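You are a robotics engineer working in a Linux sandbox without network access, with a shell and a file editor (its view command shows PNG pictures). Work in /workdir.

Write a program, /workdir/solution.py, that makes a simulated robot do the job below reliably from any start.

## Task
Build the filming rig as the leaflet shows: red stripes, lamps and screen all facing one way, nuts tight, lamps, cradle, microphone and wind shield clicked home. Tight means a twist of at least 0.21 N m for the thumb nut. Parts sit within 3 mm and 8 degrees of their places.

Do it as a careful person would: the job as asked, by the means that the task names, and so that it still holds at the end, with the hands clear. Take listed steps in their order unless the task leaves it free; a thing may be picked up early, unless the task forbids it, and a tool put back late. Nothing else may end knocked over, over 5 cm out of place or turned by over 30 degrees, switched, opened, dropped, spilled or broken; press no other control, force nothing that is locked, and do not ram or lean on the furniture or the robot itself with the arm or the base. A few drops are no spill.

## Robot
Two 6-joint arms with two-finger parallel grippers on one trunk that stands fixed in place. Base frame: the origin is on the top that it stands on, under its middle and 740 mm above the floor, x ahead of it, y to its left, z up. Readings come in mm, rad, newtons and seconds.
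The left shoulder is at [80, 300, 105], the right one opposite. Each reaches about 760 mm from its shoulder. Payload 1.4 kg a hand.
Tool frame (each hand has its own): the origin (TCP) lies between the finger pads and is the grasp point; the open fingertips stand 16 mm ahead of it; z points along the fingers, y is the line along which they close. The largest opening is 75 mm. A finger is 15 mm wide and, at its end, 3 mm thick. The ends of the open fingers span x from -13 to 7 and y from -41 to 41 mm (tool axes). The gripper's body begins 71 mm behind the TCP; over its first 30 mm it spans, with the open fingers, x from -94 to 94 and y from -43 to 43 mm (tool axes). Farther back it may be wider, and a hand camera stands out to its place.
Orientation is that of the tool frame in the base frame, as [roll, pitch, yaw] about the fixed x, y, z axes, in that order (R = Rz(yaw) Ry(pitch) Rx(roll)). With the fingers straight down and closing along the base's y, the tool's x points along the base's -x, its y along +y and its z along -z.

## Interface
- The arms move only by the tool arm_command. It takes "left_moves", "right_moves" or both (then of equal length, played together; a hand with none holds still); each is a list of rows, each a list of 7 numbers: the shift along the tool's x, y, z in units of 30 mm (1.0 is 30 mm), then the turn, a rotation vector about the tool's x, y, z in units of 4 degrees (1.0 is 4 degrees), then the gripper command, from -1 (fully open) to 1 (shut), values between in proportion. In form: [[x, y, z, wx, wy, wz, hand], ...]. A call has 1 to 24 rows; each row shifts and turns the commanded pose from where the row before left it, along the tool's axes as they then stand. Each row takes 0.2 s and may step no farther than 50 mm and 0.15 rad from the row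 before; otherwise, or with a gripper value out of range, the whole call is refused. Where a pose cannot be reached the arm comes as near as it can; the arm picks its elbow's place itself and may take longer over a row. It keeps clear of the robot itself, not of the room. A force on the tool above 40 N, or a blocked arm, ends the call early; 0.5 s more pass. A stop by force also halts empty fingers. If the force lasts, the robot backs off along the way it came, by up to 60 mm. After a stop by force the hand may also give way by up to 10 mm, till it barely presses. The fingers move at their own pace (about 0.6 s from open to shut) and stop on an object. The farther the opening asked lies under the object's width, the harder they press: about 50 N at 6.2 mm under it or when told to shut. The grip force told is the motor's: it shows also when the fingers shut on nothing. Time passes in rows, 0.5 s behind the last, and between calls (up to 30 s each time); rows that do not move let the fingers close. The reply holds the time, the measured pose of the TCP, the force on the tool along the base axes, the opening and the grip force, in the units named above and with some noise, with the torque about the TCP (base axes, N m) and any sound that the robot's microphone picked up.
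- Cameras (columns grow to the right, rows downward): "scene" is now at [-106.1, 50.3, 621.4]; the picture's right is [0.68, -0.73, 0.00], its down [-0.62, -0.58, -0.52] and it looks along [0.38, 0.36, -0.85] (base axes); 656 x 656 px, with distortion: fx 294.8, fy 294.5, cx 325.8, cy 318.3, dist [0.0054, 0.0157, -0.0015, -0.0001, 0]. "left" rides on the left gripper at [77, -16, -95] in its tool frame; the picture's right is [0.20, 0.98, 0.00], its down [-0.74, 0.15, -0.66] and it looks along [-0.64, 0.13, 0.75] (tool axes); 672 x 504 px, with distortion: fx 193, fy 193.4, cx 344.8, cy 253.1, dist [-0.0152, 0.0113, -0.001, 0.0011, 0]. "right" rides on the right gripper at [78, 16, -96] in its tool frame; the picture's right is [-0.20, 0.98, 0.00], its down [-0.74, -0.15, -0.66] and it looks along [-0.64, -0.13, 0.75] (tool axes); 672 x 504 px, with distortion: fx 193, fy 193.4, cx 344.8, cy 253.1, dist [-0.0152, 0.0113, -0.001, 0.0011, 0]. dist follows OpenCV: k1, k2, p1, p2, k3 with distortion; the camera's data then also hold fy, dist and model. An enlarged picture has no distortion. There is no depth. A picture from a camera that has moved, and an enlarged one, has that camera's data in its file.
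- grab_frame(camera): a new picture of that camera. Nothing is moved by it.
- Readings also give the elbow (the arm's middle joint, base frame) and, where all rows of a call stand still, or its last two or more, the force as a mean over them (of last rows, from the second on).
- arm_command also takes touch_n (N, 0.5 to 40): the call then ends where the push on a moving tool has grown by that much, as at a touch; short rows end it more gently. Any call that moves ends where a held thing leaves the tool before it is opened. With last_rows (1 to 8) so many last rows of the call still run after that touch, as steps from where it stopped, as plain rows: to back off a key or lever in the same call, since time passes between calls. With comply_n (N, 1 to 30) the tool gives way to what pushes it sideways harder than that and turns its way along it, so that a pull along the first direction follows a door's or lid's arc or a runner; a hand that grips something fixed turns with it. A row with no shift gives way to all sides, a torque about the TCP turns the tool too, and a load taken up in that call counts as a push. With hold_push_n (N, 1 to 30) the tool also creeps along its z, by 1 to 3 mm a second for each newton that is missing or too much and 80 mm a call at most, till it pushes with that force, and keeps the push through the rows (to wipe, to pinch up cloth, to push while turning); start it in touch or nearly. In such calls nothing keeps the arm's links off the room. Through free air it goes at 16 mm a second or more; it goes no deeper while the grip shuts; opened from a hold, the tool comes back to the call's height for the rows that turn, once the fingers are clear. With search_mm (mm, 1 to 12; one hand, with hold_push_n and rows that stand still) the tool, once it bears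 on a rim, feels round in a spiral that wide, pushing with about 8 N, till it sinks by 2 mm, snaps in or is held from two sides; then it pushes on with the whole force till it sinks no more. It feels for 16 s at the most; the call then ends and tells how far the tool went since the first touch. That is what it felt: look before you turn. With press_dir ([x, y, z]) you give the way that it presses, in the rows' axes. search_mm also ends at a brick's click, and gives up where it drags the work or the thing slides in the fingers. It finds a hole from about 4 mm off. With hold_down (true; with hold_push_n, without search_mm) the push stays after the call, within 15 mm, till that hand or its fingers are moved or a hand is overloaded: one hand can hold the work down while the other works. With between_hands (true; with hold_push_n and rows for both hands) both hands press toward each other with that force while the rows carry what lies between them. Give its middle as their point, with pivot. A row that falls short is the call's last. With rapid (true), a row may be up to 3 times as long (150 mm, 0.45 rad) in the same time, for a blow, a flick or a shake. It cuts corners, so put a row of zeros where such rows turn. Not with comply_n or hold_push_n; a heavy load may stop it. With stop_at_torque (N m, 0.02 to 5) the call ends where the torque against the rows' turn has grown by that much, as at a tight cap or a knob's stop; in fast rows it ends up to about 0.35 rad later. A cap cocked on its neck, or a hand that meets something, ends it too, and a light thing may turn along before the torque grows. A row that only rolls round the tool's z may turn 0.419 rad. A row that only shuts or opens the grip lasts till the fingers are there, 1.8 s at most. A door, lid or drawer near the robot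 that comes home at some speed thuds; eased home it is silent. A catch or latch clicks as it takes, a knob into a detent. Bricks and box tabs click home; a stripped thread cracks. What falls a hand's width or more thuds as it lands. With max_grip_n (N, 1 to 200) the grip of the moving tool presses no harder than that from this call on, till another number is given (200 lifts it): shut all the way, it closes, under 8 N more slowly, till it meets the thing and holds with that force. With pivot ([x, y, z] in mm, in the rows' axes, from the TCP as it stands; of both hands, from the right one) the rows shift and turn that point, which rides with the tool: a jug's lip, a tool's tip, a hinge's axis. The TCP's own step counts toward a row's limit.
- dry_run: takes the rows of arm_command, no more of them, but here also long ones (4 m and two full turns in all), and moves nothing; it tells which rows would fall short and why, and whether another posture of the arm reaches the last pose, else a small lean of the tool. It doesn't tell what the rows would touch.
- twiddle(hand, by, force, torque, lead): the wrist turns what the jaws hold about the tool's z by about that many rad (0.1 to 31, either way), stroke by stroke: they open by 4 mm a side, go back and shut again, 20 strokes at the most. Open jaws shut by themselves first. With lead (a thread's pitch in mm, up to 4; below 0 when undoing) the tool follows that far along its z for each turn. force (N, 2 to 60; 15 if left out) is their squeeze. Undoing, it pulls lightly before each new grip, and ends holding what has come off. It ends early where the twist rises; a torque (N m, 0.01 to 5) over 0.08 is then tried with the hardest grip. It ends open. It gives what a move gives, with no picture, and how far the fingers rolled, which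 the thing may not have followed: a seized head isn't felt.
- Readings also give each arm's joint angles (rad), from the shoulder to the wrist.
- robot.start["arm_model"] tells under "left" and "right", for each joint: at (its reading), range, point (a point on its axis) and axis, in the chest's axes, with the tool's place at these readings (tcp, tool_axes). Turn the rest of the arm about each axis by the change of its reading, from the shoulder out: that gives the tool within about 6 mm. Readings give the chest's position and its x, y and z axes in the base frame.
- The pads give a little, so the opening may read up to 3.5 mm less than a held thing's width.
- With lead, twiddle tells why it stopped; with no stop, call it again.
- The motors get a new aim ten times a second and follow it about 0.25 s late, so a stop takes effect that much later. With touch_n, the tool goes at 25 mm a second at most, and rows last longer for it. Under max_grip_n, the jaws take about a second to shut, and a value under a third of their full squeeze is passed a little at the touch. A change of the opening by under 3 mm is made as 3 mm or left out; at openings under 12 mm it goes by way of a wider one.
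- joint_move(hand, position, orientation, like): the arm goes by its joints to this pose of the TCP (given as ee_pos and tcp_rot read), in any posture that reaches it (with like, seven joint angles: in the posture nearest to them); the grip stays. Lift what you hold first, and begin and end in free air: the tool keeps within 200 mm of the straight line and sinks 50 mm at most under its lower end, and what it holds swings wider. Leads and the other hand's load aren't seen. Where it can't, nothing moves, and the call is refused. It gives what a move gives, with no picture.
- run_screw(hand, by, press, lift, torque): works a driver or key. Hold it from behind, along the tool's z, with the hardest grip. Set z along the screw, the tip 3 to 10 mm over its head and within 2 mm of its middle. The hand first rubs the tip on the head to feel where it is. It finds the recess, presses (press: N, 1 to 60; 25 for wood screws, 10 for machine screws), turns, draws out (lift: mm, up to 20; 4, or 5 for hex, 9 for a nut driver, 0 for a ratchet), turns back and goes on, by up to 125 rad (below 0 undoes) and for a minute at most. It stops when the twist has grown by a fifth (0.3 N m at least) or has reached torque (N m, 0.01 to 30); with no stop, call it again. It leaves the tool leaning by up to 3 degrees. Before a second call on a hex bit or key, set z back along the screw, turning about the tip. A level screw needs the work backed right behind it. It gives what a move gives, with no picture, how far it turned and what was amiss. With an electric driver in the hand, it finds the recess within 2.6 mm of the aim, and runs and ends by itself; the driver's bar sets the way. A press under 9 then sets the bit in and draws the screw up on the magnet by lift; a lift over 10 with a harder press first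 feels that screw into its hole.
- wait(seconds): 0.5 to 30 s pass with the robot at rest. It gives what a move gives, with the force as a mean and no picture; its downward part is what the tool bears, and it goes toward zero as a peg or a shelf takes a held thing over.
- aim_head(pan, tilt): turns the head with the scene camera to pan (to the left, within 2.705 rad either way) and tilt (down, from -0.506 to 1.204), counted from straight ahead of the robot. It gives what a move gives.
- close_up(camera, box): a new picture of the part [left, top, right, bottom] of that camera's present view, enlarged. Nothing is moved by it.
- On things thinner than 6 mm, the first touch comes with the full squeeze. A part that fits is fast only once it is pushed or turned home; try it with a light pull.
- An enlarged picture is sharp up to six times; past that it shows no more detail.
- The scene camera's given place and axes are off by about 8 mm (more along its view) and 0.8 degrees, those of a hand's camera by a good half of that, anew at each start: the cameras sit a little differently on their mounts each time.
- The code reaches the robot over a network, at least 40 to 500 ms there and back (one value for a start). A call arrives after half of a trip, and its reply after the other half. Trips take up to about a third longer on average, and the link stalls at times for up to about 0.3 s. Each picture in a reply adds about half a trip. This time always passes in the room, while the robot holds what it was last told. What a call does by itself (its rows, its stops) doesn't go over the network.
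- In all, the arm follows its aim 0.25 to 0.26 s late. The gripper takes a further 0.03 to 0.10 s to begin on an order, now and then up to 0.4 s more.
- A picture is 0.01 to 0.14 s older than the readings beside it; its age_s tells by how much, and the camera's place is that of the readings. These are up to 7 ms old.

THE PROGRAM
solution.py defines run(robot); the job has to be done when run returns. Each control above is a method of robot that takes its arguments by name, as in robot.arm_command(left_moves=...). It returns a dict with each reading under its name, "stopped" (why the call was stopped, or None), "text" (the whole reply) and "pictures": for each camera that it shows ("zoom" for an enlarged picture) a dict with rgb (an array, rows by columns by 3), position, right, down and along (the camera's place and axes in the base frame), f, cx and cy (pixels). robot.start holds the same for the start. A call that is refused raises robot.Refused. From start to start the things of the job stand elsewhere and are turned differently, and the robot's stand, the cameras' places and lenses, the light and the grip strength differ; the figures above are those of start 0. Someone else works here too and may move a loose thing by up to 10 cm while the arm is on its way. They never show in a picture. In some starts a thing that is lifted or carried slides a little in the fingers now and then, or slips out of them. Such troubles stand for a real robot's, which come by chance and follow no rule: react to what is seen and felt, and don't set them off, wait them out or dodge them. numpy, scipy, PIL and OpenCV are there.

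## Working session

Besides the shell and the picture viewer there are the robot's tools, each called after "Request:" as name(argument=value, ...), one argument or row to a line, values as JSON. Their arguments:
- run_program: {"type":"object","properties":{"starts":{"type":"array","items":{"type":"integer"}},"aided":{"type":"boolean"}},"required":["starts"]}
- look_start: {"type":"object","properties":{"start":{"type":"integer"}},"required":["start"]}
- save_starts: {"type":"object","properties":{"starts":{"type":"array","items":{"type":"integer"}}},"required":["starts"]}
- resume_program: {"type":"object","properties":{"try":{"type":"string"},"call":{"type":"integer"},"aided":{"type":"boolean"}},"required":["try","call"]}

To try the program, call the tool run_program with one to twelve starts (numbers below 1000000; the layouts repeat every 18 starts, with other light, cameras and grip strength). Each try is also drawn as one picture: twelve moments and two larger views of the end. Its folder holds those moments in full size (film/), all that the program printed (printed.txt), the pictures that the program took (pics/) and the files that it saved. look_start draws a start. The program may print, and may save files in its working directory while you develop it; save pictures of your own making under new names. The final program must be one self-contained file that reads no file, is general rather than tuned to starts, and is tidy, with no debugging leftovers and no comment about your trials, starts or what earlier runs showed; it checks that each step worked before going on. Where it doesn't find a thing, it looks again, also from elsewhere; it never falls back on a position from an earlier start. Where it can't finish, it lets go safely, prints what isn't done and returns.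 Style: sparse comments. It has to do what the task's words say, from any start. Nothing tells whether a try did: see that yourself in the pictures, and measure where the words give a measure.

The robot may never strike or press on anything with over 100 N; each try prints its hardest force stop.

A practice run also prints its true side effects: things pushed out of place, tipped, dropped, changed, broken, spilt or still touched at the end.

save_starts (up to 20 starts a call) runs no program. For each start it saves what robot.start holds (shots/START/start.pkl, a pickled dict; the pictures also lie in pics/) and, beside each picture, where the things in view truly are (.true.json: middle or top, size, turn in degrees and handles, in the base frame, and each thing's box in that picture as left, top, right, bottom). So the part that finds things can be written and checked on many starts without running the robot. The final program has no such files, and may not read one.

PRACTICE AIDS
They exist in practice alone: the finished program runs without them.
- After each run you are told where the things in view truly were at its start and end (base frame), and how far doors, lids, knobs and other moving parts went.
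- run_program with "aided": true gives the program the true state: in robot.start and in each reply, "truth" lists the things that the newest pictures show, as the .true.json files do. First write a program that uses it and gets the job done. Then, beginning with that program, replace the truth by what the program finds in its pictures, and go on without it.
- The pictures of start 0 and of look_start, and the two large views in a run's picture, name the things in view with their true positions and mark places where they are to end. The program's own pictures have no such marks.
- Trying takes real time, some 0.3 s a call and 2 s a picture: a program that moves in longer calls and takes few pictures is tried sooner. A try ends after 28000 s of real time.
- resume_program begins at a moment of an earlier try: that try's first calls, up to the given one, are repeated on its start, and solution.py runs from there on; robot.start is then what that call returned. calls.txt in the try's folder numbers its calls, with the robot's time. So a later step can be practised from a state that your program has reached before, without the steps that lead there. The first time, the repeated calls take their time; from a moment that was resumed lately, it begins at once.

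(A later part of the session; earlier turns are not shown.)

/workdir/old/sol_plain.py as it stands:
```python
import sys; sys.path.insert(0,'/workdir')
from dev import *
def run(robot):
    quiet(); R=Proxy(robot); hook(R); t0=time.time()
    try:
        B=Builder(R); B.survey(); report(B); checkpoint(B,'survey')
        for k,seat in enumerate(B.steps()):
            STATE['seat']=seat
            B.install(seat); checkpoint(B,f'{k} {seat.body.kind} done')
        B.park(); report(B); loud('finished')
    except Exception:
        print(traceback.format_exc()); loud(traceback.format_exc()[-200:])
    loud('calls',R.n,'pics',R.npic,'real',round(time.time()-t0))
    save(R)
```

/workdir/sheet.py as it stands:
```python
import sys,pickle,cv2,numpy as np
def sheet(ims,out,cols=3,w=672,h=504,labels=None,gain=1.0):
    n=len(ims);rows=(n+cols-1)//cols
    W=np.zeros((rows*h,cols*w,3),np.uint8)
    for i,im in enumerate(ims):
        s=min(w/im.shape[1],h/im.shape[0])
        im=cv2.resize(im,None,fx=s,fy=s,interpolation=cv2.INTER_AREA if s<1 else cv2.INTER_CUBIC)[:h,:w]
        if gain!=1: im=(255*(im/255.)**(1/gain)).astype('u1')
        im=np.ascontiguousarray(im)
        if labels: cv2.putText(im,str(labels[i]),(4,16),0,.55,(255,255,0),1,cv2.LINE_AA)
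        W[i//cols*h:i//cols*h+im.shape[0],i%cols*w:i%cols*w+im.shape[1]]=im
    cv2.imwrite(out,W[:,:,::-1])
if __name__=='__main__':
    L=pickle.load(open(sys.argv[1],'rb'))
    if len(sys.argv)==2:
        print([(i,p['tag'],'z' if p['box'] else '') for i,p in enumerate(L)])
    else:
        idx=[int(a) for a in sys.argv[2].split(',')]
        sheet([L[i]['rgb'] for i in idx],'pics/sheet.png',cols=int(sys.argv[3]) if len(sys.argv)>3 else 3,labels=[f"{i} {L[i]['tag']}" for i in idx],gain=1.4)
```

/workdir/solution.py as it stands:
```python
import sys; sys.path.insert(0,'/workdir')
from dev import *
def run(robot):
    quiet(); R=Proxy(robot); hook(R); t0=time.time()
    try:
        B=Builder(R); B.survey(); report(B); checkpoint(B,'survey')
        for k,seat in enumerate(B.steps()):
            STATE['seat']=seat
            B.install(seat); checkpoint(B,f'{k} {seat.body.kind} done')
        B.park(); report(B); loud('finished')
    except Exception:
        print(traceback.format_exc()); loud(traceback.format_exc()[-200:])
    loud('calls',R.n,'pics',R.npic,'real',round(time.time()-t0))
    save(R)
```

```bash
cd /workdir && cat src/70_task.py
```

```text
PITCH = 1.25
PUSHES = (8, 13, 19, 25, 30, 34)


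class Seat:
    """Where a part is to end, on the thing that takes it."""

    def __init__(self, body, parent, place):
        self.body, self.parent, self.place, self.part = body, parent, place, PARTS[body.kind]
        self.turn, self.clicked, self.stuck = 0, False, False
        body.homes.append((parent, self.local))

    @property
    def local(self):
        return frame(self.place, yaw=self.turn)

    @property
    def pose(self):
        return self.parent.pose @ self.local

    def offset(self):
        """How far the part is off to the side where it enters, and how high it is."""
        T = inv(self.pose) @ self.body.pose
        return np.r_[apply(T, EZ * max(0, self.part.entry - T[2, 3]))[:2], T[2, 3]]

    def entered(self):
        T = inv(self.pose) @ self.body.pose
        faces_right = len(self.part.turns) > 1 or abs(yaw_of(T)) < 8
        return norm(T[:2, 3]) < 3.5 and lean_of(T) < 8 and faces_right and -4 < T[2, 3] < max(4, self.part.entry - 2)

    def goal(self, arm, height, aside=(0, 0)):
        """The tool's pose that holds the part at a height over the seat."""
        pose = self.pose @ frame((*aside, height)) @ inv(self.body.local)
        mouth = apply(self.pose, (*aside, max(height, self.part.entry)))
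        return arm.leaned(pose, mouth, self.pose[:3, 1] if self.body.kind in ("bar", "phone") else None)


class Builder(Scene):
    def steps(self):
        base, bar, lamps = self.base, self.bar, self.lamps
        yield Seat(self.remote, base, (*BRACKET, 13.5))
        yield Seat(self.microphone, base, (*SOCKET, 14))
        yield Seat(self.shield, self.microphone, (0, 0, 57))
        yield from (Seat(tube, base, (*post, 12)) for tube, post in zip(self.tubes, POSTS))
        yield Seat(bar, base, (-40, 0, 92))
        yield from (Seat(nut, base, (*post, 106)) for nut, post in zip(self.nuts, POSTS))
        yield Seat(self.cradle, bar, (0, 0, 2))
        yield from (Seat(lamp, bar, (0, y, 2)) for lamp, y in zip(lamps, (135, -135)))
        yield from (Seat(battery, lamp, (-16.5, 0, 34)) for battery, lamp in zip(self.batteries, lamps))
        yield from (Seat(filter_, lamp, (12.4, 0, 26)) for filter_, lamp in zip(self.filters, lamps))
        yield Seat(self.phone, self.cradle, (0, 0, 40))

    def install(self, seat, tries=8):
        body = seat.body
        for attempt in range(tries):
            try:
                if attempt:
                    self.recover(body)
                self.locate(seat.parent.root)
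                self.locate(body.root)
                if not self.holder(body) and (seat.stuck or not seat.entered()):
                    self.pick(seat)
                if self.holder(body):
                    self.set_in(self.ready_hand(seat), seat)
                else:
                    self.look_at(self.left, body)
                return self.screw_down(self.left, seat) if body.kind == "nut" else self.finish(seat)
            except Trouble as trouble:
                print(f"Trouble with the {body.kind}: {trouble}.")
        raise Trouble(f"the {body.kind} cannot be set in")

    def recover(self, body):
        """Gets the hands, and the part if it is still held, clear of all else."""
        if (holder := self.holder(body)) and not holder.holds:
            self.lose(body)
        holder = self.holder(body)
        for arm in self.arms:
            if arm is not holder:
                if arm.width or arm.squeeze > 1.5:
                    arm.grip(arm.gap + 12)
                if arm.clearance(arm.pose) < 12:
                    with suppress(Trouble):
                        if holder:
                            arm.draw_back(60)
                        else:
                            arm.rise(40)
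        if holder:
            self.lift(holder, body)

    def park(self):
        for body in self.world.bodies:
            if body.kind in PARTS and self.holder(body):
                with suppress(Trouble):
                    self.recover(body)
                    if arm := self.holder(body):
                        self.put_down(arm, body)
        for arm in (self.right, self.left):
            if norm(between(arm.pose, arm.home)[:3]) > 40:
                with suppress(Trouble):
                    arm.travel(arm.home)

    def approach(self, arm, goal, height):
        """Goes to goal(height) and looks; the right hand, whose errors are less known, first looks from higher up."""
        self.make_way(arm)
        if arm is self.right:
            with suppress(Trouble):
                arm.travel(goal(height + 45))
                self.look(arm)
        arm.travel(goal(height))
        self.look(arm)

    # Picking up

    def plan_pick(self, seat):
        if grasp := choose_grasp(self.left, seat.body, seat.pose):
            return self.left, grasp
        self.calibrate_right()
        if grasp := choose_grasp(self.right, seat.body, seat.pose):
            return self.right, grasp
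        return Relay(self.arms, seat.body, seat.pose, 6).from_table()

    def pick(self, seat):
        """Looks from above the planned grasp, planning anew while the part is not where it was thought."""
        body, unseen = seat.body, 0

        def above(margin):
            pose = body.pose @ grasp.pose
            pose = shifted(pose, (body.corners[:, 2].max() - pose[2, 3] + 18 + margin) * EZ)
            return arm.leaned(pose, pose[:3, 3])

        def as_planned():
            change = between(planned, body.pose)
            return not body.root.misses and norm(change[:3]) < 12 and (len(seat.part.turns) > 1 or norm(change[3:]) < 12 * DEG)

        for _ in range(5):
            self.locate(body.root)
            (arm, grasp), planned = self.plan_pick(seat), body.pose
            arm.aim_fingers(grasp.width + 16)
            self.approach(arm, above, 12)
            if as_planned():
                arm.move(above(3))
                arm.learn()
                self.close_look(arm, body)
                if not self.sees(arm, body):
                    unseen += 1
                    if unseen % 2 == 0 and not body.root.misses:
                        self.lose(body)
                elif as_planned():
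                    self.seize(arm, body, grasp, EZ)
                    self.lift(arm, body)
                    return self.look(arm)
        raise Trouble("it is not seen clearly")

    def seize(self, arm, body, grasp, back):
        """Stops short of the grasp for a last look, and shuts the fingers on the part."""
        arm.move(shifted(body.pose @ grasp.pose, 4 * back))
        arm.learn()
        self.close_look(arm, body)
        if not self.sees(arm, body):
            raise Trouble("it is not between the fingers")
        arm.settle(body.pose @ grasp.pose, within=1, tries=2)
        if np.ptp(body.corners[:, 2]) < 10 and not self.holder(body):
            arm.move(body.pose @ grasp.pose, push=3)
        soft = PARTS[body.kind].soft
        arm.grip(0, grasp.width, 7 if soft else 200)
        if not arm.holds or not -3.5 - 9 * soft < arm.gap - grasp.width < 3.5:
            raise Trouble("the fingers missed it")
        self.take_hold(arm, body, grasp)

    def take_hold(self, arm, body, grasp):
        """The pads centre the part between them and set it square."""
        world = self.world
        arm.grasp, body.astray, body.misses = grasp, None, 0
        world.attach(body, arm.tool)
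        world.loosen(body, (0.3, 3, 0.3), (4, 0.7, 4), arm.pose)
        R = arm.pose[:3, :3]
        miss = between(body.pose @ grasp.pose, arm.pose)
        rows = world.relative(body, arm.tool, arm.pose[:3, 3])
        ways = np.array([np.r_[R[:, 1], 0, 0, 0], np.r_[0, 0, 0, R[:, 0]], np.r_[0, 0, 0, R[:, 2]]])
        world.measure(ways @ rows, ways @ miss, (0.2, 0.4 * DEG, 0.4 * DEG))

    def lift(self, arm, body):
        """Lifts a part clear, and again if its weight has sagged the arm."""
        room = Obstacles(self.world.things())
        for _ in range(2):
            points = cloud([body], frame())
            if rise := next((rise for rise in range(0, 130, 5) if room.gap(points + rise * EZ) > 10), 130):
                arm.rise(rise + 5)
                arm.learn(25)

    def let_go(self, arm, body):
        arm.grip(arm.grasp.width + 10)
        if arm.grasp.final:
            arm.rise(body.corners[:, 2].max() - arm.pose[2, 3] + 26)
        else:
            arm.draw_back(stand_off(body, arm.grasp) + 10)

    def put_down(self, arm, body):
        """Sets a part down on a free spot, as flat as the hand can lay it."""
        spot = self.free_spot(arm, body)
        rests = [frame(yaw=yaw) @ rest for rest in resting_poses(body) for yaw in ANY_TURN]
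        grasps = [Grasp(rest @ inv(body.local), arm.grasp.width, apply(rest, body.shape.middle)[2] / 2) for rest in rests]
        cost, k = Holds(arm, body, grasps, spot, 20).best(range(len(grasps)))
        if cost == np.inf:
            raise Trouble("there is no way to put it down")
        goal = spot @ grasps[k].pose
        self.make_way(arm)
        arm.travel(shifted(goal, 25 * EZ))
        arm.settle(shifted(goal, 6 * EZ), tries=1)
        arm.move(shifted(goal, -EZ), step=3)
        self.world.put(body, None, spot @ rests[k], (3, 3, 0), 3)
        body.astray = body.pose
        self.let_go(arm, body)

    # Changing hands

    def ready_hand(self, seat):
        """Passes a part from hand to hand till one holds it so that it can be set in."""
        body = seat.body
        for _ in range(3):
            arm, seat.turn = self.holder(body), 0
            arm.grasp = held = replace(arm.grasp, pose=inv(body.local), cost=0)
            ways = list(product(seat.part.turns, sorted({grasp.drop for grasp in seat.part.grasps})))
            grasps = [replace(held, drop=drop, cost=drop / 8).turned(turn) for turn, drop in ways]
            cost, k = Holds(arm, body, grasps, seat.pose, seat.part.entry, 2.5 * held.final).best(range(len(grasps)))
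            if cost < np.inf:
                seat.turn, held.drop = ways[k]
                return arm
            self.calibrate_right()
            if not (plan := Relay(self.arms, body, seat.pose, 3.5).from_hand(arm, held)):
                break
            self.hand_over(arm, body, *plan)
        self.put_down(self.holder(body), body)
        raise Trouble("it has to be picked up anew")

    def hand_over(self, giver, body, grasp, pose):
        taker, back = self.other(giver), stand_off(body, grasp)
        self.make_way(giver)
        giver.travel(pose @ inv(body.local))
        self.look(giver)
        taker.aim_fingers(grasp.width + 16)
        taker.travel(body.pose @ grasp.pose @ frame(-(back + FAR) * EZ), wary=True)
        self.look(taker)
        for away in (back + 25, back):
            if not self.sees(taker, body, 12):
                raise Trouble("the other hand does not see it")
            taker.settle(body.pose @ grasp.pose @ frame(-away * EZ), tries=1)
            self.close_look(taker, body)
        self.seize(taker, body, grasp, -taker.pose[:3, 2])
        giver.grip(giver.grasp.width + 12)
        giver.draw_back(stand_off(body, giver.grasp) + 10)
        taker.learn(25)
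        self.make_way(taker)
        self.look(taker)

    # Setting in

    def set_in(self, arm, seat):
        body, part, planned = seat.body, seat.part, seat.pose
        arm.heard, seat.stuck = "", False
        self.approach(arm, partial(seat.goal, arm), part.entry + part.rim + 16)
        if seat.parent.root.misses or norm(between(planned, seat.pose)[:3]) > 15:
            raise Trouble("its seat is not where it was")
        for attempt in range(4):
            self.line_up(arm, seat)
            if self.lower(arm, seat, 2.5 + attempt / 2):
                break
        else:
            raise Trouble("it does not go in")
        with suppress(Trouble):
            for force in () if arm.grasp.drop else PUSHES[1:] if part.clicks and not part.soft else (4,):
                if "snap" not in arm.heard:
                    arm.move(seat.goal(arm, max(0, seat.offset()[2] - 2)), push=force, at=seat.pose[:3, 3])
            arm.move(seat.goal(arm, seat.offset()[2]))
        seat.clicked = "snap" in arm.heard
        self.world.put(body, seat.parent, seat.local @ frame(7.4 * EZ * (body.kind == "nut")), (0.3, 0.3, 0.5), 0.7)
        self.let_go(arm, body)
        self.look(arm)

    def line_up(self, arm, seat):
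        top = seat.part.entry + seat.part.rim
        for height in (top + 7, top + 4):
            arm.move(seat.goal(arm, height), step=6)
            arm.learn()
            self.close_look(arm, seat.body, height - seat.part.entry + 5)
        if seat.parent.root.share < 0.45:
            seat.parent.root.misses += 1
            raise Trouble("its seat is not seen")
        for _ in range(4):
            arm.move(seat.goal(arm, top + 2))
            arm.learn()
            if norm(seat.offset()[:2]) < 0.7:
                break

    def lower(self, arm, seat, reach):
        """Lowers a part step by step, feeling round in a spiral wherever it is held up."""
        end = arm.grasp.drop + 2 * seat.part.clicks
        while (height := seat.offset()[2]) > end + 3:
            goal = max(end - 2, height - 11)
            arm.move(seat.goal(arm, goal), step=2.5)
            if (height := seat.offset()[2]) > max(goal + 4, end + 3):
                turn = np.arange(1, 25) * np.pi / 4 + 2 * reach
                spiral = np.r_[np.linspace(0.5, reach, 21), 2, 1, 0] * [np.cos(turn), np.sin(turn)]
                arm.follow([seat.goal(arm, height - 4, aside) for aside in spiral.T])
                arm.move(seat.goal(arm, max(end - 2, height - 7)), step=2.5)
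                if seat.offset()[2] < min(end + 5, seat.part.entry - 1.3):
                    break
                if seat.offset()[2] > max(height - 2.5, end + 3):
                    return False
        return True

    def finish(self, seat):
        """Sees that a part is home, and presses on it if it is not."""
        body = seat.body
        for presses_left in (2, 1, 0):
            if seat.clicked or (height := self.height_of(seat)) < 3 and not seat.part.clicks:
                break
            if presses_left:
                self.press_on(seat, PUSHES if seat.part.clicks else (3, 7))
            elif height > 4:
                seat.stuck = True
                raise Trouble("it sticks")
            elif seat.part.clicks:
                print(f"The {body.kind} looks to be home, but no click was heard.")
        self.world.put(body, seat.parent, seat.local, 0.3, 0.7)

    def height_of(self, seat):
        body = seat.body
        self.world.loosen(body, (0.8, 0.8, 6), (1.5, 1.5, 0))
        self.close_look(self.looker, body, -8)
        if not (self.sees(self.looker, body, 5, 10) and seat.entered()):
            self.lose(body)
            raise Trouble("it is not in its place")
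        return seat.offset()[2]

    def press_on(self, seat, forces):
        """Presses on top of a part with the shut fingers, harder each time, till it clicks."""
        body = seat.body
        corners = body.shape.corners
        top = corners[corners[:, 2] > body.top - 0.1]
        top = np.r_[(top.min(0) + top.max(0))[:2] / 2, body.top]
        poses = [Grasp(tool_pose(top, heading, tilt) @ frame(-16 * EZ), 0, tilt / 5 + 2 * abs(np.sin(heading * DEG)))
                 for heading in ANY_TURN for tilt in range(0, 45, 5)]
        for arm in (self.looker, self.other(self.looker)):
            cost, k = Holds(arm, body, poses, body.pose, 10).best(range(len(poses)))
            if cost < np.inf:
                break
        else:
            return
        self.make_way(arm)
        arm.travel(shifted(body.pose @ poses[k].pose, 14 * EZ))
        self.close_look(arm, body)
        arm.grip(2)
        pose, arm.heard = body.pose @ poses[k].pose, ""
        arm.settle(shifted(pose, 8 * EZ), within=1.5)
        with suppress(Trouble):
            arm.move(pose, step=3)
            for force in forces:
                if "snap" not in arm.heard:
                    arm.move(pose, push=force, at=apply(pose, 16 * EZ))
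        seat.clicked = "snap" in arm.heard
        arm.move(shifted(pose, 15 * EZ))
        arm.aim_fingers(50)
        arm.rise(10)
        self.look(arm)

    # The nuts; headings count from the line between the arm's foot and the post

    def over_nut(self, arm, seat, heading, height):
        at = seat.pose[:3, 3] + (height + 19) * EZ
        return arm.leaned(tool_pose(at, arm.bearing(at) + heading, 0), at - 10 * EZ)

    def swing(self, arm, seat, heading, height, **options):
        """Turns the hand about the post, ending at a height of the nut over its seat."""
        now = arm.tool_at(arm.target)
        start = wrap(np.arctan2(-now[0, 1], now[1, 1]) / DEG - arm.bearing(seat.pose[:3, 3])), now[2, 3] - seat.pose[2, 3] - 19
        path = np.linspace(start, (heading, height), int(abs(heading - start[0]) / 7.5) + 2)[1:]
        arm.follow([self.over_nut(arm, seat, *step) for step in path], **options)

    @contextmanager
    def gripping(self, arm, seat, heading):
        """Turns the open hand back, sees how high the nut is, and holds it there meanwhile."""
        nut, base = seat.body, seat.parent
        self.swing(arm, seat, heading, seat.offset()[2])
        arm.sync()
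        self.close_look(arm, nut, 8)
        height = np.clip(seat.offset()[2], 0, 9)
        if norm(between(arm.pose, self.over_nut(arm, seat, heading, height))[:3]) > 2.5:
            arm.move(self.over_nut(arm, seat, heading, height))
        arm.grip(0, 29)
        if abs(arm.gap - 29) > 2.5:
            raise Trouble("the fingers missed it")
        self.world.attach(nut, arm.tool)
        try:
            yield height
        finally:
            local = frame(seat.place + np.clip(seat.offset()[2], 0, 9) * EZ, yaw=yaw_of(inv(base.pose) @ nut.pose))
            self.world.put(nut, base, local, (0.2, 0.2, 1), (0.3, 0.3, 8))
            arm.grip(42)

    def screw_down(self, arm, seat):
        """Turns a nut down its post, stroke by stroke, till it is tight."""
        self.make_way(arm)
        arm.aim_fingers(42)
        arm.travel(self.over_nut(arm, seat, 75, 34))
        self.look(arm)
        height = self.height_of(seat)
        arm.move(self.over_nut(arm, seat, 75, height), step=6)
        for _ in range(30):
            resists = True
            with self.gripping(arm, seat, 75) as height, suppress(Trouble):
                self.swing(arm, seat, -75, height - PITCH * 150 / 360 - 0.5, stop_at_torque=0.3)
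                resists = arm.twist(-EZ, seat.pose[:3, 3]) > 0.4
            if resists and self.tighten(arm, seat):
                return arm.rise(35)
        raise Trouble("it does not come tight")

    def tighten(self, arm, seat):
        """Turns on in small steps till the twist is ample, or stays high while the pads slip."""
        twists = []
        with self.gripping(arm, seat, 45) as height:
            for heading in range(40, -45, -5):
                self.swing(arm, seat, heading, height)
                twists.append(arm.twist(-EZ, seat.pose[:3, 3]))
                if tight := twists[-1] > 0.7 or sum(twist > 0.47 for twist in twists) > 4:
                    break
            arm.move(arm.pose)
        if tight and height > 2.5:
            raise Trouble("it jams above the bar")
        return tight


def run(robot):
    builder = Builder(robot)
    to_do = list(builder.steps())
    try:
        builder.survey()
        while to_do:
            builder.install(to_do[0])
            to_do.pop(0)
    except Trouble as trouble:
        print(f"Stopped: {trouble}. Not in place: {', '.join(seat.body.kind for seat in to_do)}.")
    builder.park()
```

```bash
cd /workdir && cp solution.py old/sol_plain.py && cp core.py solution.py && cp core.py old/core_026.py && cat dev.py
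```

```text
"""Dev harness: logs replies, draws fits, compares with truth."""
import sys,os,pickle,time,traceback
sys.path.insert(0,'/workdir')
import core
from core import *
np.set_printoptions(precision=2,suppress=True,linewidth=190)
class Proxy:
    def __init__(s,robot): s._r=robot; s.start=robot.start; s.Refused=robot.Refused; s.n=0; s.log=[]; s.truth={}; s.npic=0; s.times={}; s.note(robot.start)
    def note(s,r):
        if r.get('truth'): s.last_truth=r['truth']
    def __getattr__(s,k):
        if k.startswith('_'): raise AttributeError(k)
        f=getattr(s._r,k)
        def call(**kw):
            s.n+=1; t=time.time(); r=f(**kw); s.note(r); s.times[k]=s.times.get(k,np.zeros(2))+(1,time.time()-t)
            if r.get('pictures'): s.npic+=1
            s.log.append((k,kw,r))
            if r.get('stopped') : print(f'   [{s.n}] STOP',r['stopped'])
            for key in r:
                if 'sound' in key or 'heard' in key: print(f'   [{s.n}] SOUND',key,r[key])
            return r
        return call
class Replay:
    class Refused(Exception): pass
    def __init__(s,path): s.start,s.rec=pickle.load(open(path,'rb')); s.i=0
    def __getattr__(s,k):
        if k.startswith('_'): raise AttributeError(k)
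        def call(**kw):
            if s.i>=len(s.rec): raise SystemExit('end of log')
            if k=='wait' and s.rec[s.i][0]!='wait':
                STATE['R'].n-=1; return next(r for _,_,r in s.rec[s.i-1::-1] if 'left_ee_pos' in r)
            kk,_,r=s.rec[s.i]; s.i+=1
            if kk!=k: raise SystemExit(f'diverged at {s.i}: {k} vs {kk}')
            return r
        return call
def overlay(world,view,bodies,s=1):
    im=(255*np.clip(view.rgb*0.8,0,1)**(1/1.4)).astype('u1')
    if s!=1: im=cv2.resize(im,None,fx=s,fy=s,interpolation=cv2.INTER_CUBIC)
    bl=[b for b in world.known() if b is not view.camera]
    if bodies:
        e=Edges(view,bodies,bl,most=4000)
        if len(e.uv):
            e.measure(np.full(len(e.uv),4.)); ag=e.match(np.zeros(len(e.uv)),np.maximum(1.0,0.4*view.f[0]/e.depth))[1]
            for (u,v),a in zip((e.uv+.5)*s-.5,ag):
                cv2.circle(im,(int(u*16),int(v*16)),11,(0,255,0) if a>.3 else (255,0,255),-1,cv2.LINE_AA,4)
    return im
STATE={'view':None,'R':None,'world':None,'out':'.','verbose':True}
def flush():
    v=STATE['view']
    if v is not None:
        w=STATE['world']
        im=overlay(w,v,[b for b in w.known() if b.kind not in('camera','tool')])
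        cv2.imwrite(f"{STATE['out']}/ov{v.n:04d}.jpg",im[:,:,::-1],[1,90]); STATE['view']=None
def hook(R):
    STATE['R']=R
    if getattr(core,'_hooked',0): return
    core._hooked=1
    pic=Eye.picture
    def picture(s,*a,**k):
        flush(); v=pic(s,*a,**k); v.n=STATE['R'].n; STATE['view']=v; STATE['world']=s.world; return v
    Eye.picture=picture
    take=Arm.take
    def take2(s,r): flush(); take(s,r)
    Arm.take=take2
    play=Arm.play
    def play2(s,*a,**k):
        try: play(s,*a,**k)
        finally:
            seat=STATE.get('seat'); who='/'.join(f.name for f in traceback.extract_stack()[-4:-1])
            held=seat is not None and seat.body.parent is s.tool and norm(seat.offset())<130
            print(f'  [{STATE["R"].n}] t{s.reply["time_s"]:.0f} {who} at',s.pose[:3,3].round(),'F',np.round(s.reply[s.side+'_force']),'gap',s.gap,s.squeeze,*(('OFF',seat.offset().round(1),(between(seat.pose,seat.body.pose)[3:]/DEG).round(1)) if held else ()),*extra(s.reply))
    Arm.play=play2
    fit=Eye.fit
    def fit2(s,view,bodies,*a,**k):
        b=bodies[0]; rel=inv(view.pose)@b.pose; t=time.time(); r=fit(s,view,bodies,*a,**k)
        d=between(b.pose,view.pose@rel)
        seat=STATE.get('seat')
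        if r==r and (STATE['verbose']>1 or r<.45 or seat is not None and b in (seat.body.root,seat.body,seat.parent.root)): print(f'   [{getattr(view,"n",0)}] fit {b.kind}+{len(bodies)-1} {r:.2f} moved {-d[:3].round(1)} {norm(d[3:])/DEG:.1f}deg {time.time()-t:.1f}s')
        return r
    Eye.fit=fit2
    agreement=Eye.agreement
    def agreement2(s,view,body):
        r=agreement(s,view,body); print(f'   [{getattr(view,"n",0)}] agreement {body.kind} {r:.2f}'); return r
    Eye.agreement=agreement2
    twist=Arm.twist
    def twist2(s,*a):
        r=twist(s,*a); print(f'      twist {r:.2f} torque',s.reply[s.side+'_torque']); return r
    Arm.twist=twist2
    find=Eye.find
    def find2(s,view,body,*a,**k):
        t=time.time(); r=find(s,view,body,*a,**k)
        if r or STATE['verbose']>1: print(f'   [{getattr(view,"n",0)}] find {body.kind} {r}',body.pose[:3,3].round() if r else '',round(yaw_of(body.pose)) if r else '',f'{time.time()-t:.1f}s')
        return r
    Eye.find=find2
def save(R,name='log.pkl'):
    flush(); pickle.dump((R.start,R.log),open(name,'wb'))
def report(B):
    for l in B.world.limbs: print('errors',l.errors[0]/DEG,l.errors[1]/DEG,l.errors[3]*[1,1,1,57,57,57],l.camera.local[:3,3])
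    T=inv(B.base.pose) if B.base.local is not None else np.eye(4)
    for b in B.standing(): print('  ',b.kind,None if b.local is None else ((T@b.pose)[:3,3].round(1),float(round(yaw_of(T@b.pose),1))))
def quiet():
    STATE['stdout']=sys.stdout; sys.stdout=open('dev.txt','w',buffering=1)
def loud(*a):
    print(*a)
    if STATE.get('stdout') is not None: print(*a,file=STATE['stdout'])
class Pk(pickle.Pickler):
    def persistent_id(s,o):
        if isinstance(o,Proxy): return 'robot'
        if isinstance(o,Shape):
            for k,v in SHAPES.items():
                if v is o: return k
def checkpoint(B,tag):
    flush(); R=STATE['R']
    with open(f'ck{R.n:04d}.pkl','wb') as f: Pk(f).dump(B)
    print(f'== [{R.n}] t={max(a.reply["time_s"] for a in B.world.limbs):.0f} {tag}')
def restore(R,run,n):
    import glob
    u=pickle.Unpickler(open(glob.glob(f'/workdir/runs/{run}*')[0]+f'/ck{n:04d}.pkl','rb')) if False else None
    class U(pickle.Unpickler):
        def persistent_load(s,k): return R if k=='robot' else SHAPES[k]
    R.n=n
    return U(open(glob.glob(f'/workdir/runs/{run}*')[0]+f'/ck{n:04d}.pkl','rb')).load()
def extra(r): return [l for l in r['text'].split('\n') if l and not l.startswith(('left_','right_','chest','head','time','left joints','right joints','truth'))]
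def st(a,tag=''):
    print(f'  [{STATE["R"].n}] t{a.reply["time_s"]:.0f} {tag} read',a.read[:3,3].round(1),'lead',between(a.read,a.aim)[:3].round(1),'F',a.reply[a.side+'_force'],'gap',a.gap,*extra(a.reply))
def rel(body,seat):
    d=between(seat,body.pose); return d[:3].round(2),(d[3:]/DEG).round(1)
def offline(run,n):
    """Builder from checkpoint n with a replay of the later calls."""
    import glob
    d=glob.glob(f'/workdir/runs/{run}*')[0]; rp=Replay(d+'/log.pkl'); R=Proxy(rp)
    first=int(open(d+'/first.txt').read()) if os.path.exists(d+'/first.txt') else 0
    os.makedirs('/tmp/ov',exist_ok=True); STATE['out']='/tmp/ov'; hook(R)
    B=restore(R,run,n); rp.i=n-first
    for a in B.arms: a.settled=False
    return B,R
def feed(B,R,upto,look=None):
    """Feeds logged replies to the world without planning; look(view) is called for each picture."""
    rp=R._r
    while R.n<upto and rp.i<len(rp.rec):
        k,kw,r=rp.rec[rp.i]; a=B.right if ('right_moves' in kw or kw.get('camera')=='right' or kw.get('hand')=='right') else B.left
        if k=='wait':
            r=R.wait(**kw)
            for a in B.arms: a.take(r); a.settled=True
        elif k in('grab_frame','close_up'):
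            (look or B.look)(a,None if k=='grab_frame' else np.zeros((1,3)))
        else: a.take(getattr(R,k)(**kw))
```

Request:
run_program(
  starts=[15,17],
)

```text
start 15: the program ran to its end; ended at 2435 s after 1503 calls; force stops 0; side effects: rig phone is still touched; picture: runs/026_start15/film.png
truly, at the start (base frame, mm): rig base middle [240.0, 300.0, 61.0], turned 90.0 degrees; cross bar middle [418.0, 280.0, 7.0], turned 81.0 degrees; spacer tube middle [270.0, 571.0, 44.0], turned 93.0 degrees; battery pack middle [173.0, -55.0, 31.0], turned 72.0 degrees; warm filter middle [220.0, -71.0, 35.0], turned 72.0 degrees; spacer tube middle [267.0, 633.0, 44.0], turned 93.0 degrees; battery pack middle [203.0, 36.0, 31.0], turned 72.0 degrees; warm filter middle [251.0, 20.0, 35.0], turned 72.0 degrees; smartphone middle [155.0, 565.0, 40.0], turned 93.0 degrees; shutter remote middle [352.0, -18.0, 9.0], turned 61.0 degrees; thumb nut middle [367.0, 479.0, 8.0], turned 88.0 degrees; video lamp middle [112.0, -35.0, 44.0], turned 72.0 degrees; thumb nut middle [415.0, 503.0, 8.0], turned 95.0 degrees; video lamp middle [142.0, 56.0, 44.0], turned 72.0 degrees; phone cradle middle [210.0, 568.0, 45.0], turned 93.0 degrees; stick microphone middle [273.0, 509.0, 49.0], turned 93.0 degrees
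truly, at the end (base frame, mm): rig base middle [240.0, 300.0, 61.0], turned 90.0 degrees; cross bar middle [201.0, 300.0, 99.0], turned 90.0 degrees; spacer tube middle [200.0, 225.0, 52.0], turned 45.0 degrees; battery pack middle [184.0, 435.0, 155.0], turned 90.0 degrees; warm filter middle [213.0, 435.0, 151.0], turned 90.0 degrees; spacer tube middle [199.0, 375.0, 52.0], turned 90.0 degrees; battery pack middle [184.0, 165.0, 155.0], turned 90.0 degrees; warm filter middle [213.0, 165.0, 151.0], turned 91.0 degrees; smartphone middle [445.0, -294.0, 97.0], turned 3.0 degrees; shutter remote middle [270.0, 344.0, 21.0], turned 90.0 degrees; thumb nut middle [200.0, 225.0, 113.0], turned 11.0 degrees; video lamp middle [196.0, 165.0, 130.0], turned 90.0 degrees; thumb nut middle [200.0, 375.0, 113.0], turned 72.0 degrees; video lamp middle [197.0, 435.0, 130.0], turned 90.0 degrees; phone cradle middle [201.0, 300.0, 131.0], turned 90.0 degrees; stick microphone middle [270.0, 250.0, 55.0], turned 60.0 degrees
Trouble with the phone: it does not go in.
Trouble with the phone: it does not go in.
Trouble with the phone: it does not go in.
Trouble with the phone: it does not go in.
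Trouble with the phone: it does not go in.
Trouble with the phone: it does not go in.
Trouble with the phone: it does not go in.
Trouble with the phone: it does not go in.
Stopped: the phone cannot be set in. Not in place: phone.

start 17: the program ran to its end; ended at 2261 s after 1429 calls; force stops 0; side effects: rig phone is still touched; picture: runs/026_start17/film.png
truly, at the start (base frame, mm): rig base middle [240.0, 300.0, 61.0], turned 90.0 degrees; cross bar middle [390.0, 327.0, 7.0], turned 77.0 degrees; spacer tube middle [237.0, 628.0, 44.0], turned 80.0 degrees; battery pack middle [228.0, -65.0, 31.0], turned 104.0 degrees; warm filter middle [276.0, -53.0, 35.0], turned 104.0 degrees; spacer tube middle [247.0, 689.0, 44.0], turned 80.0 degrees; battery pack middle [205.0, 28.0, 31.0], turned 104.0 degrees; warm filter middle [253.0, 40.0, 35.0], turned 104.0 degrees; smartphone middle [124.0, 647.0, 40.0], turned 80.0 degrees; shutter remote middle [367.0, -29.0, 9.0], turned 90.0 degrees; thumb nut middle [232.0, 485.0, 8.0], turned 111.0 degrees; video lamp middle [166.0, -80.0, 44.0], turned 104.0 degrees; thumb nut middle [333.0, 573.0, 8.0], turned 64.0 degrees; video lamp middle [143.0, 13.0, 44.0], turned 104.0 degrees; phone cradle middle [178.0, 638.0, 45.0], turned 80.0 degrees; stick microphone middle [227.0, 567.0, 49.0], turned 80.0 degrees
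truly, at the end (base frame, mm): rig base middle [240.0, 300.0, 61.0], turned 90.0 degrees; cross bar middle [199.0, 300.0, 99.0], turned 90.0 degrees; spacer tube middle [200.0, 224.0, 52.0], turned 30.0 degrees; battery pack middle [182.0, 435.0, 155.0], turned 90.0 degrees; warm filter middle [212.0, 435.0, 151.0], turned 90.0 degrees; spacer tube middle [200.0, 375.0, 52.0], turned 75.0 degrees; battery pack middle [182.0, 165.0, 155.0], turned 90.0 degrees; warm filter middle [211.0, 165.0, 151.0], turned 90.0 degrees; smartphone middle [434.0, -290.0, 87.0], turned 4.0 degrees; shutter remote middle [270.0, 344.0, 21.0], turned 90.0 degrees; thumb nut middle [200.0, 375.0, 113.0], turned 12.0 degrees; video lamp middle [195.0, 165.0, 130.0], turned 90.0 degrees; thumb nut middle [200.0, 225.0, 113.0], turned -16.0 degrees; video lamp middle [195.0, 435.0, 130.0], turned 90.0 degrees; phone cradle middle [199.0, 300.0, 131.0], turned 90.0 degrees; stick microphone middle [270.0, 250.0, 55.0], turned -15.0 degrees
Trouble with the phone: stopped in row 1 (right hand): the arm was blocked; the commanded pose is now the measured one.
Trouble with the phone: stopped in row 1 (right hand): the arm was blocked; the commanded pose is now the measured one.
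Trouble with the phone: stopped in row 1 (right hand): the arm was blocked; the commanded pose is now the measured one.
Trouble with the phone: stopped in row 1 (right hand): the arm was blocked; the commanded pose is now the measured one.
Trouble with the phone: stopped in row 1 (right hand): the arm was blocked; the commanded pose is now the measured one.
Trouble with the phone: stopped in row 1 (right hand): the arm was blocked; the commanded pose is now the measured one.
Trouble with the phone: stopped in row 1 (right hand): the arm was blocked; the commanded pose is now the measured one.
Trouble with the phone: stopped in row 1 (right hand): the arm was blocked; the commanded pose is now the measured one.
Stopped: the phone cannot be set in. Not in place: phone.
```

View /workdir/runs/026_start15/film.png

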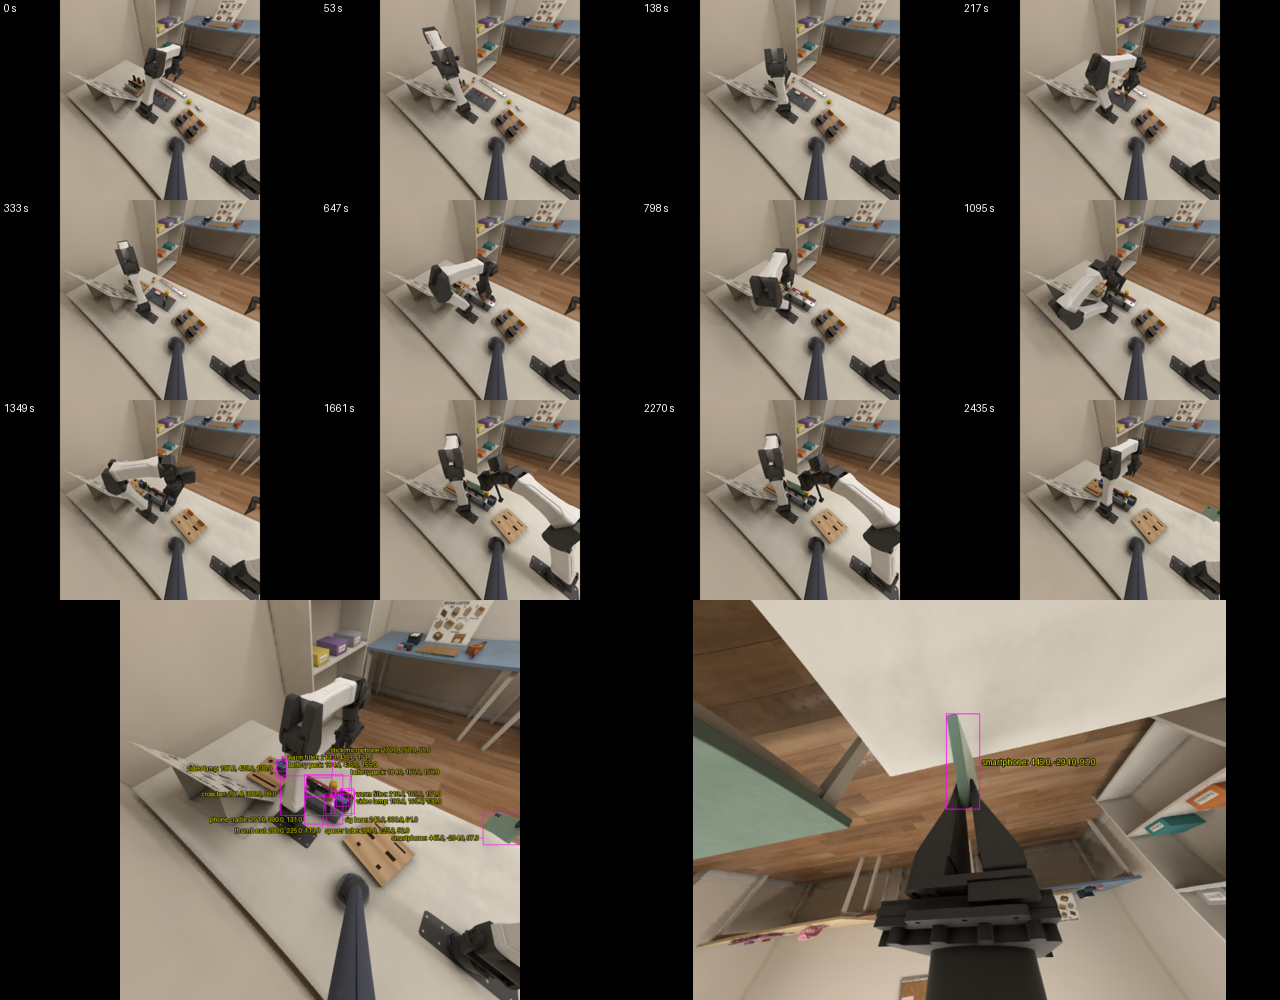

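```bash
cd /workdir && ls runs/026_start15 && ls runs/026_start15/pics | wc -l && ls runs/026_start15/pics | tail -5 && head -c 600 runs/026_start15/calls.txt && cat ph.py ov.py
```

```text
calls.txt
film
film.png
pics
printed.txt
solution.py
530
981_zoom.png
991_left.json
991_left.png
992_zoom.json
992_zoom.png
1 1.6 s joint_move
2 5.3 s arm_command
3 6.6 s wait
4 6.9 s grab_frame
5 13.5 s joint_move
6 16.4 s arm_command
7 17.7 s wait
8 18.0 s grab_frame
9 21.8 s joint_move
10 27.3 s arm_command
11 28.7 s arm_command
12 30.0 s wait
13 30.3 s grab_frame
14 32.3 s joint_move
15 35.3 s arm_command
16 36.6 s wait
17 36.9 s grab_frame
18 39.5 s joint_move
19 43.1 s arm_command
20 44.4 s wait
21 44.7 s grab_frame
22 47.1 s joint_move
23 52.7 s arm_command
24 53.9 s arm_command
25 55.1 s wait
26 55.4 s grab_frame
27 57.5 s joint_move
28 63.1 s arm_command
29 68.1 s arm_command
30 69.3 s arm_command
31 70.5 """Offline: estimate of a held part against the truth. ph.py kind step run..."""
import sys;sys.path.insert(0,'/workdir')
from dev import *
import re,glob
NAMES={'remote':'shutter remote','microphone':'stick microphone','shield':'wind shield','tube':'spacer tube','bar':'cross bar','nut':'thumb nut','cradle':'phone cradle','lamp':'video lamp','battery':'battery pack','filter':'warm filter','phone':'smartphone'}
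so=sys.stdout; step=int(sys.argv[1]); V='-v' in sys.argv
for run in [a for a in sys.argv[2:] if a!='-v']:
    t=open(f'runs/{run}/dev.txt').read(); marks=[int(x) for x in re.findall(r'== \[(\d+)\]',t)]
    lo,hi=marks[step],marks[step+1]
    B,R=offline(run,lo); seat=list(B.steps())[step]; b=seat.body
    sys.stdout=open('/tmp/ph.txt','w'); STATE['seat']=seat
    grips=[n for n in map(int,re.findall(r'\[(\d+)\] t\d+ \w+/seize/grip',t)) if lo<n<hi]
    end=max(n for n in map(int,re.findall(r'\[(\d+)\] t\d+ set_in/let_go/grip',t)) if lo<n<hi)
    Y=[x for x in R.start['truth'] if x['name']=='rig base'][0]['centre'][1]; out=[]
    for n in range(lo+1,end):
        feed(B,R,n); k,kw,r=R._r.rec[n-1]
        if n in grips:
            a=B.right if 'right_moves' in kw else B.left; part=PARTS[b.kind]
            g=min(variants(part)[0]+[g.turned(u) for g in part.any_grasps() for u in part.turns],key=lambda g:norm(between(b.pose@g.pose,a.pose)*[1,1,1,100,100,100]))
            B.take_hold(a,b,g); out.append('GRIP')
        if k in('grab_frame','close_up') and B.holder(b):
            m=apply(inv(B.base.pose),b.middle)+(240,Y,0); ts=[x for x in r['truth'] if x['name']==NAMES[b.kind]]
            if ts:
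                x=min(ts,key=lambda x:norm(m-x['centre'])); out.append(f"{n}:{b.share:.2f}{np.round(m-x['centre']).astype(int)}".replace('  ',' ').replace('[ ','['))
    flush(); sys.stdout=so; print(run,' '.join(out))
import sys,glob,cv2
from sheet import sheet
d=sys.argv[1] if sys.argv[1].startswith('/') else glob.glob(f'runs/{sys.argv[1]}*')[0]
fs=sorted(glob.glob(d+'/ov*.jpg'))
if len(sys.argv)<3: print([int(f[-8:-4]) for f in fs]); sys.exit()
sel=[]
for a in sys.argv[2].split(','):
    lo,hi=(a.split('-')*2)[:2]; sel+=[f for f in fs if int(lo)<=int(f[-8:-4])<=int(hi)]
sel=sel[:12];c=int(sys.argv[3]) if len(sys.argv)>3 else min(3,len(sel))
sheet([cv2.imread(f)[:,:,::-1] for f in sel],'pics/sheet.png',cols=c,labels=[f[-8:-4] for f in sel])
```

```bash
cd /workdir && cat sheet.py; ls runs/026_start15/pics | grep png | sort -n | tail -90 | tr '\n' ' '; echo; ls runs/026_start17/pics | grep png | sort -n | tail -70 | tr '\n' ' '
```

```text
import sys,pickle,cv2,numpy as np
def sheet(ims,out,cols=3,w=672,h=504,labels=None,gain=1.0):
    n=len(ims);rows=(n+cols-1)//cols
    W=np.zeros((rows*h,cols*w,3),np.uint8)
    for i,im in enumerate(ims):
        s=min(w/im.shape[1],h/im.shape[0])
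        im=cv2.resize(im,None,fx=s,fy=s,interpolation=cv2.INTER_AREA if s<1 else cv2.INTER_CUBIC)[:h,:w]
        if gain!=1: im=(255*(im/255.)**(1/gain)).astype('u1')
        im=np.ascontiguousarray(im)
        if labels: cv2.putText(im,str(labels[i]),(4,16),0,.55,(255,255,0),1,cv2.LINE_AA)
        W[i//cols*h:i//cols*h+im.shape[0],i%cols*w:i%cols*w+im.shape[1]]=im
    cv2.imwrite(out,W[:,:,::-1])
if __name__=='__main__':
    L=pickle.load(open(sys.argv[1],'rb'))
    if len(sys.argv)==2:
        print([(i,p['tag'],'z' if p['box'] else '') for i,p in enumerate(L)])
    else:
        idx=[int(a) for a in sys.argv[2].split(',')]
        sheet([L[i]['rgb'] for i in idx],'pics/sheet.png',cols=int(sys.argv[3]) if len(sys.argv)>3 else 3,labels=[f"{i} {L[i]['tag']}" for i in idx],gain=1.4)
981_zoom.png 991_left.png 992_zoom.png 1000_right.png 1005_right.png 1009_right.png 1013_right.png 1021_left.png 1024_zoom.png 1027_zoom.png 1035_left.png 1041_left.png 1046_right.png 1049_zoom.png 1052_zoom.png 1055_zoom.png 1067_right.png 1071_right.png 1075_right.png 1078_zoom.png 1081_zoom.png 1090_zoom.png 1093_zoom.png 1103_zoom.png 1106_zoom.png 1115_zoom.png 1118_zoom.png 1132_right.png 1135_zoom.png 1138_zoom.png 1151_zoom.png 1154_zoom.png 1164_zoom.png 1167_zoom.png 1182_zoom.png 1185_zoom.png 1201_right.png 1204_zoom.png 1207_zoom.png 1217_zoom.png 1220_zoom.png 1235_zoom.png 1238_zoom.png 1250_zoom.png 1253_zoom.png 1275_right.png 1278_zoom.png 1281_zoom.png 1290_zoom.png 1293_zoom.png 1302_zoom.png 1305_zoom.png 1316_zoom.png 1319_zoom.png 1331_right.png 1334_zoom.png 1337_zoom.png 1347_zoom.png 1350_zoom.png 1365_zoom.png 1368_zoom.png 1385_zoom.png 1388_zoom.png 1402_right.png 1405_zoom.png 1408_zoom.png 1418_zoom.png 1421_zoom.png 1431_zoom.png 1434_zoom.png 1443_zoom.png 1446_zoom.png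 1457_right.png 1460_zoom.png 1463_zoom.png 1472_zoom.png 1475_zoom.png 1484_zoom.png 1487_zoom.png 1497_zoom.png 1500_zoom.png 1514_right.png 1517_zoom.png 1520_zoom.png 1529_zoom.png 1532_zoom.png 1541_zoom.png 1544_zoom.png 1553_zoom.png 1556_zoom.png 
1009_zoom.png 1017_right.png 1021_right.png 1026_right.png 1030_right.png 1039_left.png 1042_zoom.png 1045_zoom.png 1053_left.png 1058_left.png 1062_right.png 1065_zoom.png 1068_zoom.png 1071_zoom.png 1084_right.png 1088_right.png 1092_right.png 1095_zoom.png 1098_zoom.png 1110_right.png 1114_right.png 1117_zoom.png 1120_zoom.png 1130_zoom.png 1133_zoom.png 1150_zoom.png 1153_zoom.png 1167_zoom.png 1170_zoom.png 1186_right.png 1190_right.png 1193_zoom.png 1196_zoom.png 1213_zoom.png 1216_zoom.png 1232_right.png 1236_right.png 1239_zoom.png 1242_zoom.png 1257_zoom.png 1260_zoom.png 1277_right.png 1281_right.png 1284_zoom.png 1287_zoom.png 1301_zoom.png 1304_zoom.png 1318_right.png 1322_right.png 1325_zoom.png 1328_zoom.png 1343_zoom.png 1346_zoom.png 1361_zoom.png 1364_zoom.png 1378_zoom.png 1381_zoom.png 1397_right.png 1401_right.png 1404_zoom.png 1407_zoom.png 1423_zoom.png 1426_zoom.png 1442_zoom.png 1445_zoom.png 1460_zoom.png 1470_right.png 1474_right.png 1477_zoom.png 1480_zoom.png 
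```

```bash
cd /workdir && cat > pv.py <<'E'
import sys,glob,cv2
from sheet import sheet
d=glob.glob(f'runs/{sys.argv[1]}*')[0]
fs=sorted(glob.glob(d+'/pics/*.png'),key=lambda f:int(f.split('/')[-1].split('_')[0])); sel=[]
for a in sys.argv[2].split(','):
    lo,hi=(a.split('-')*2)[:2]; sel+=[f for f in fs if int(lo)<=int(f.split('/')[-1].split('_')[0])<=int(hi)]
sel=sel[:12];c=int(sys.argv[3]) if len(sys.argv)>3 else min(3,len(sel))
sheet([cv2.imread(f)[:,:,::-1] for f in sel],'pics/sheet.png',cols=c,labels=[f.split('/')[-1] for f in sel],gain=1.3)
E
python3 pv.py 026_start15 1046,1055,1067,1075,1081,1093,1118,1132,1556 3
```

```text
(no output)
```

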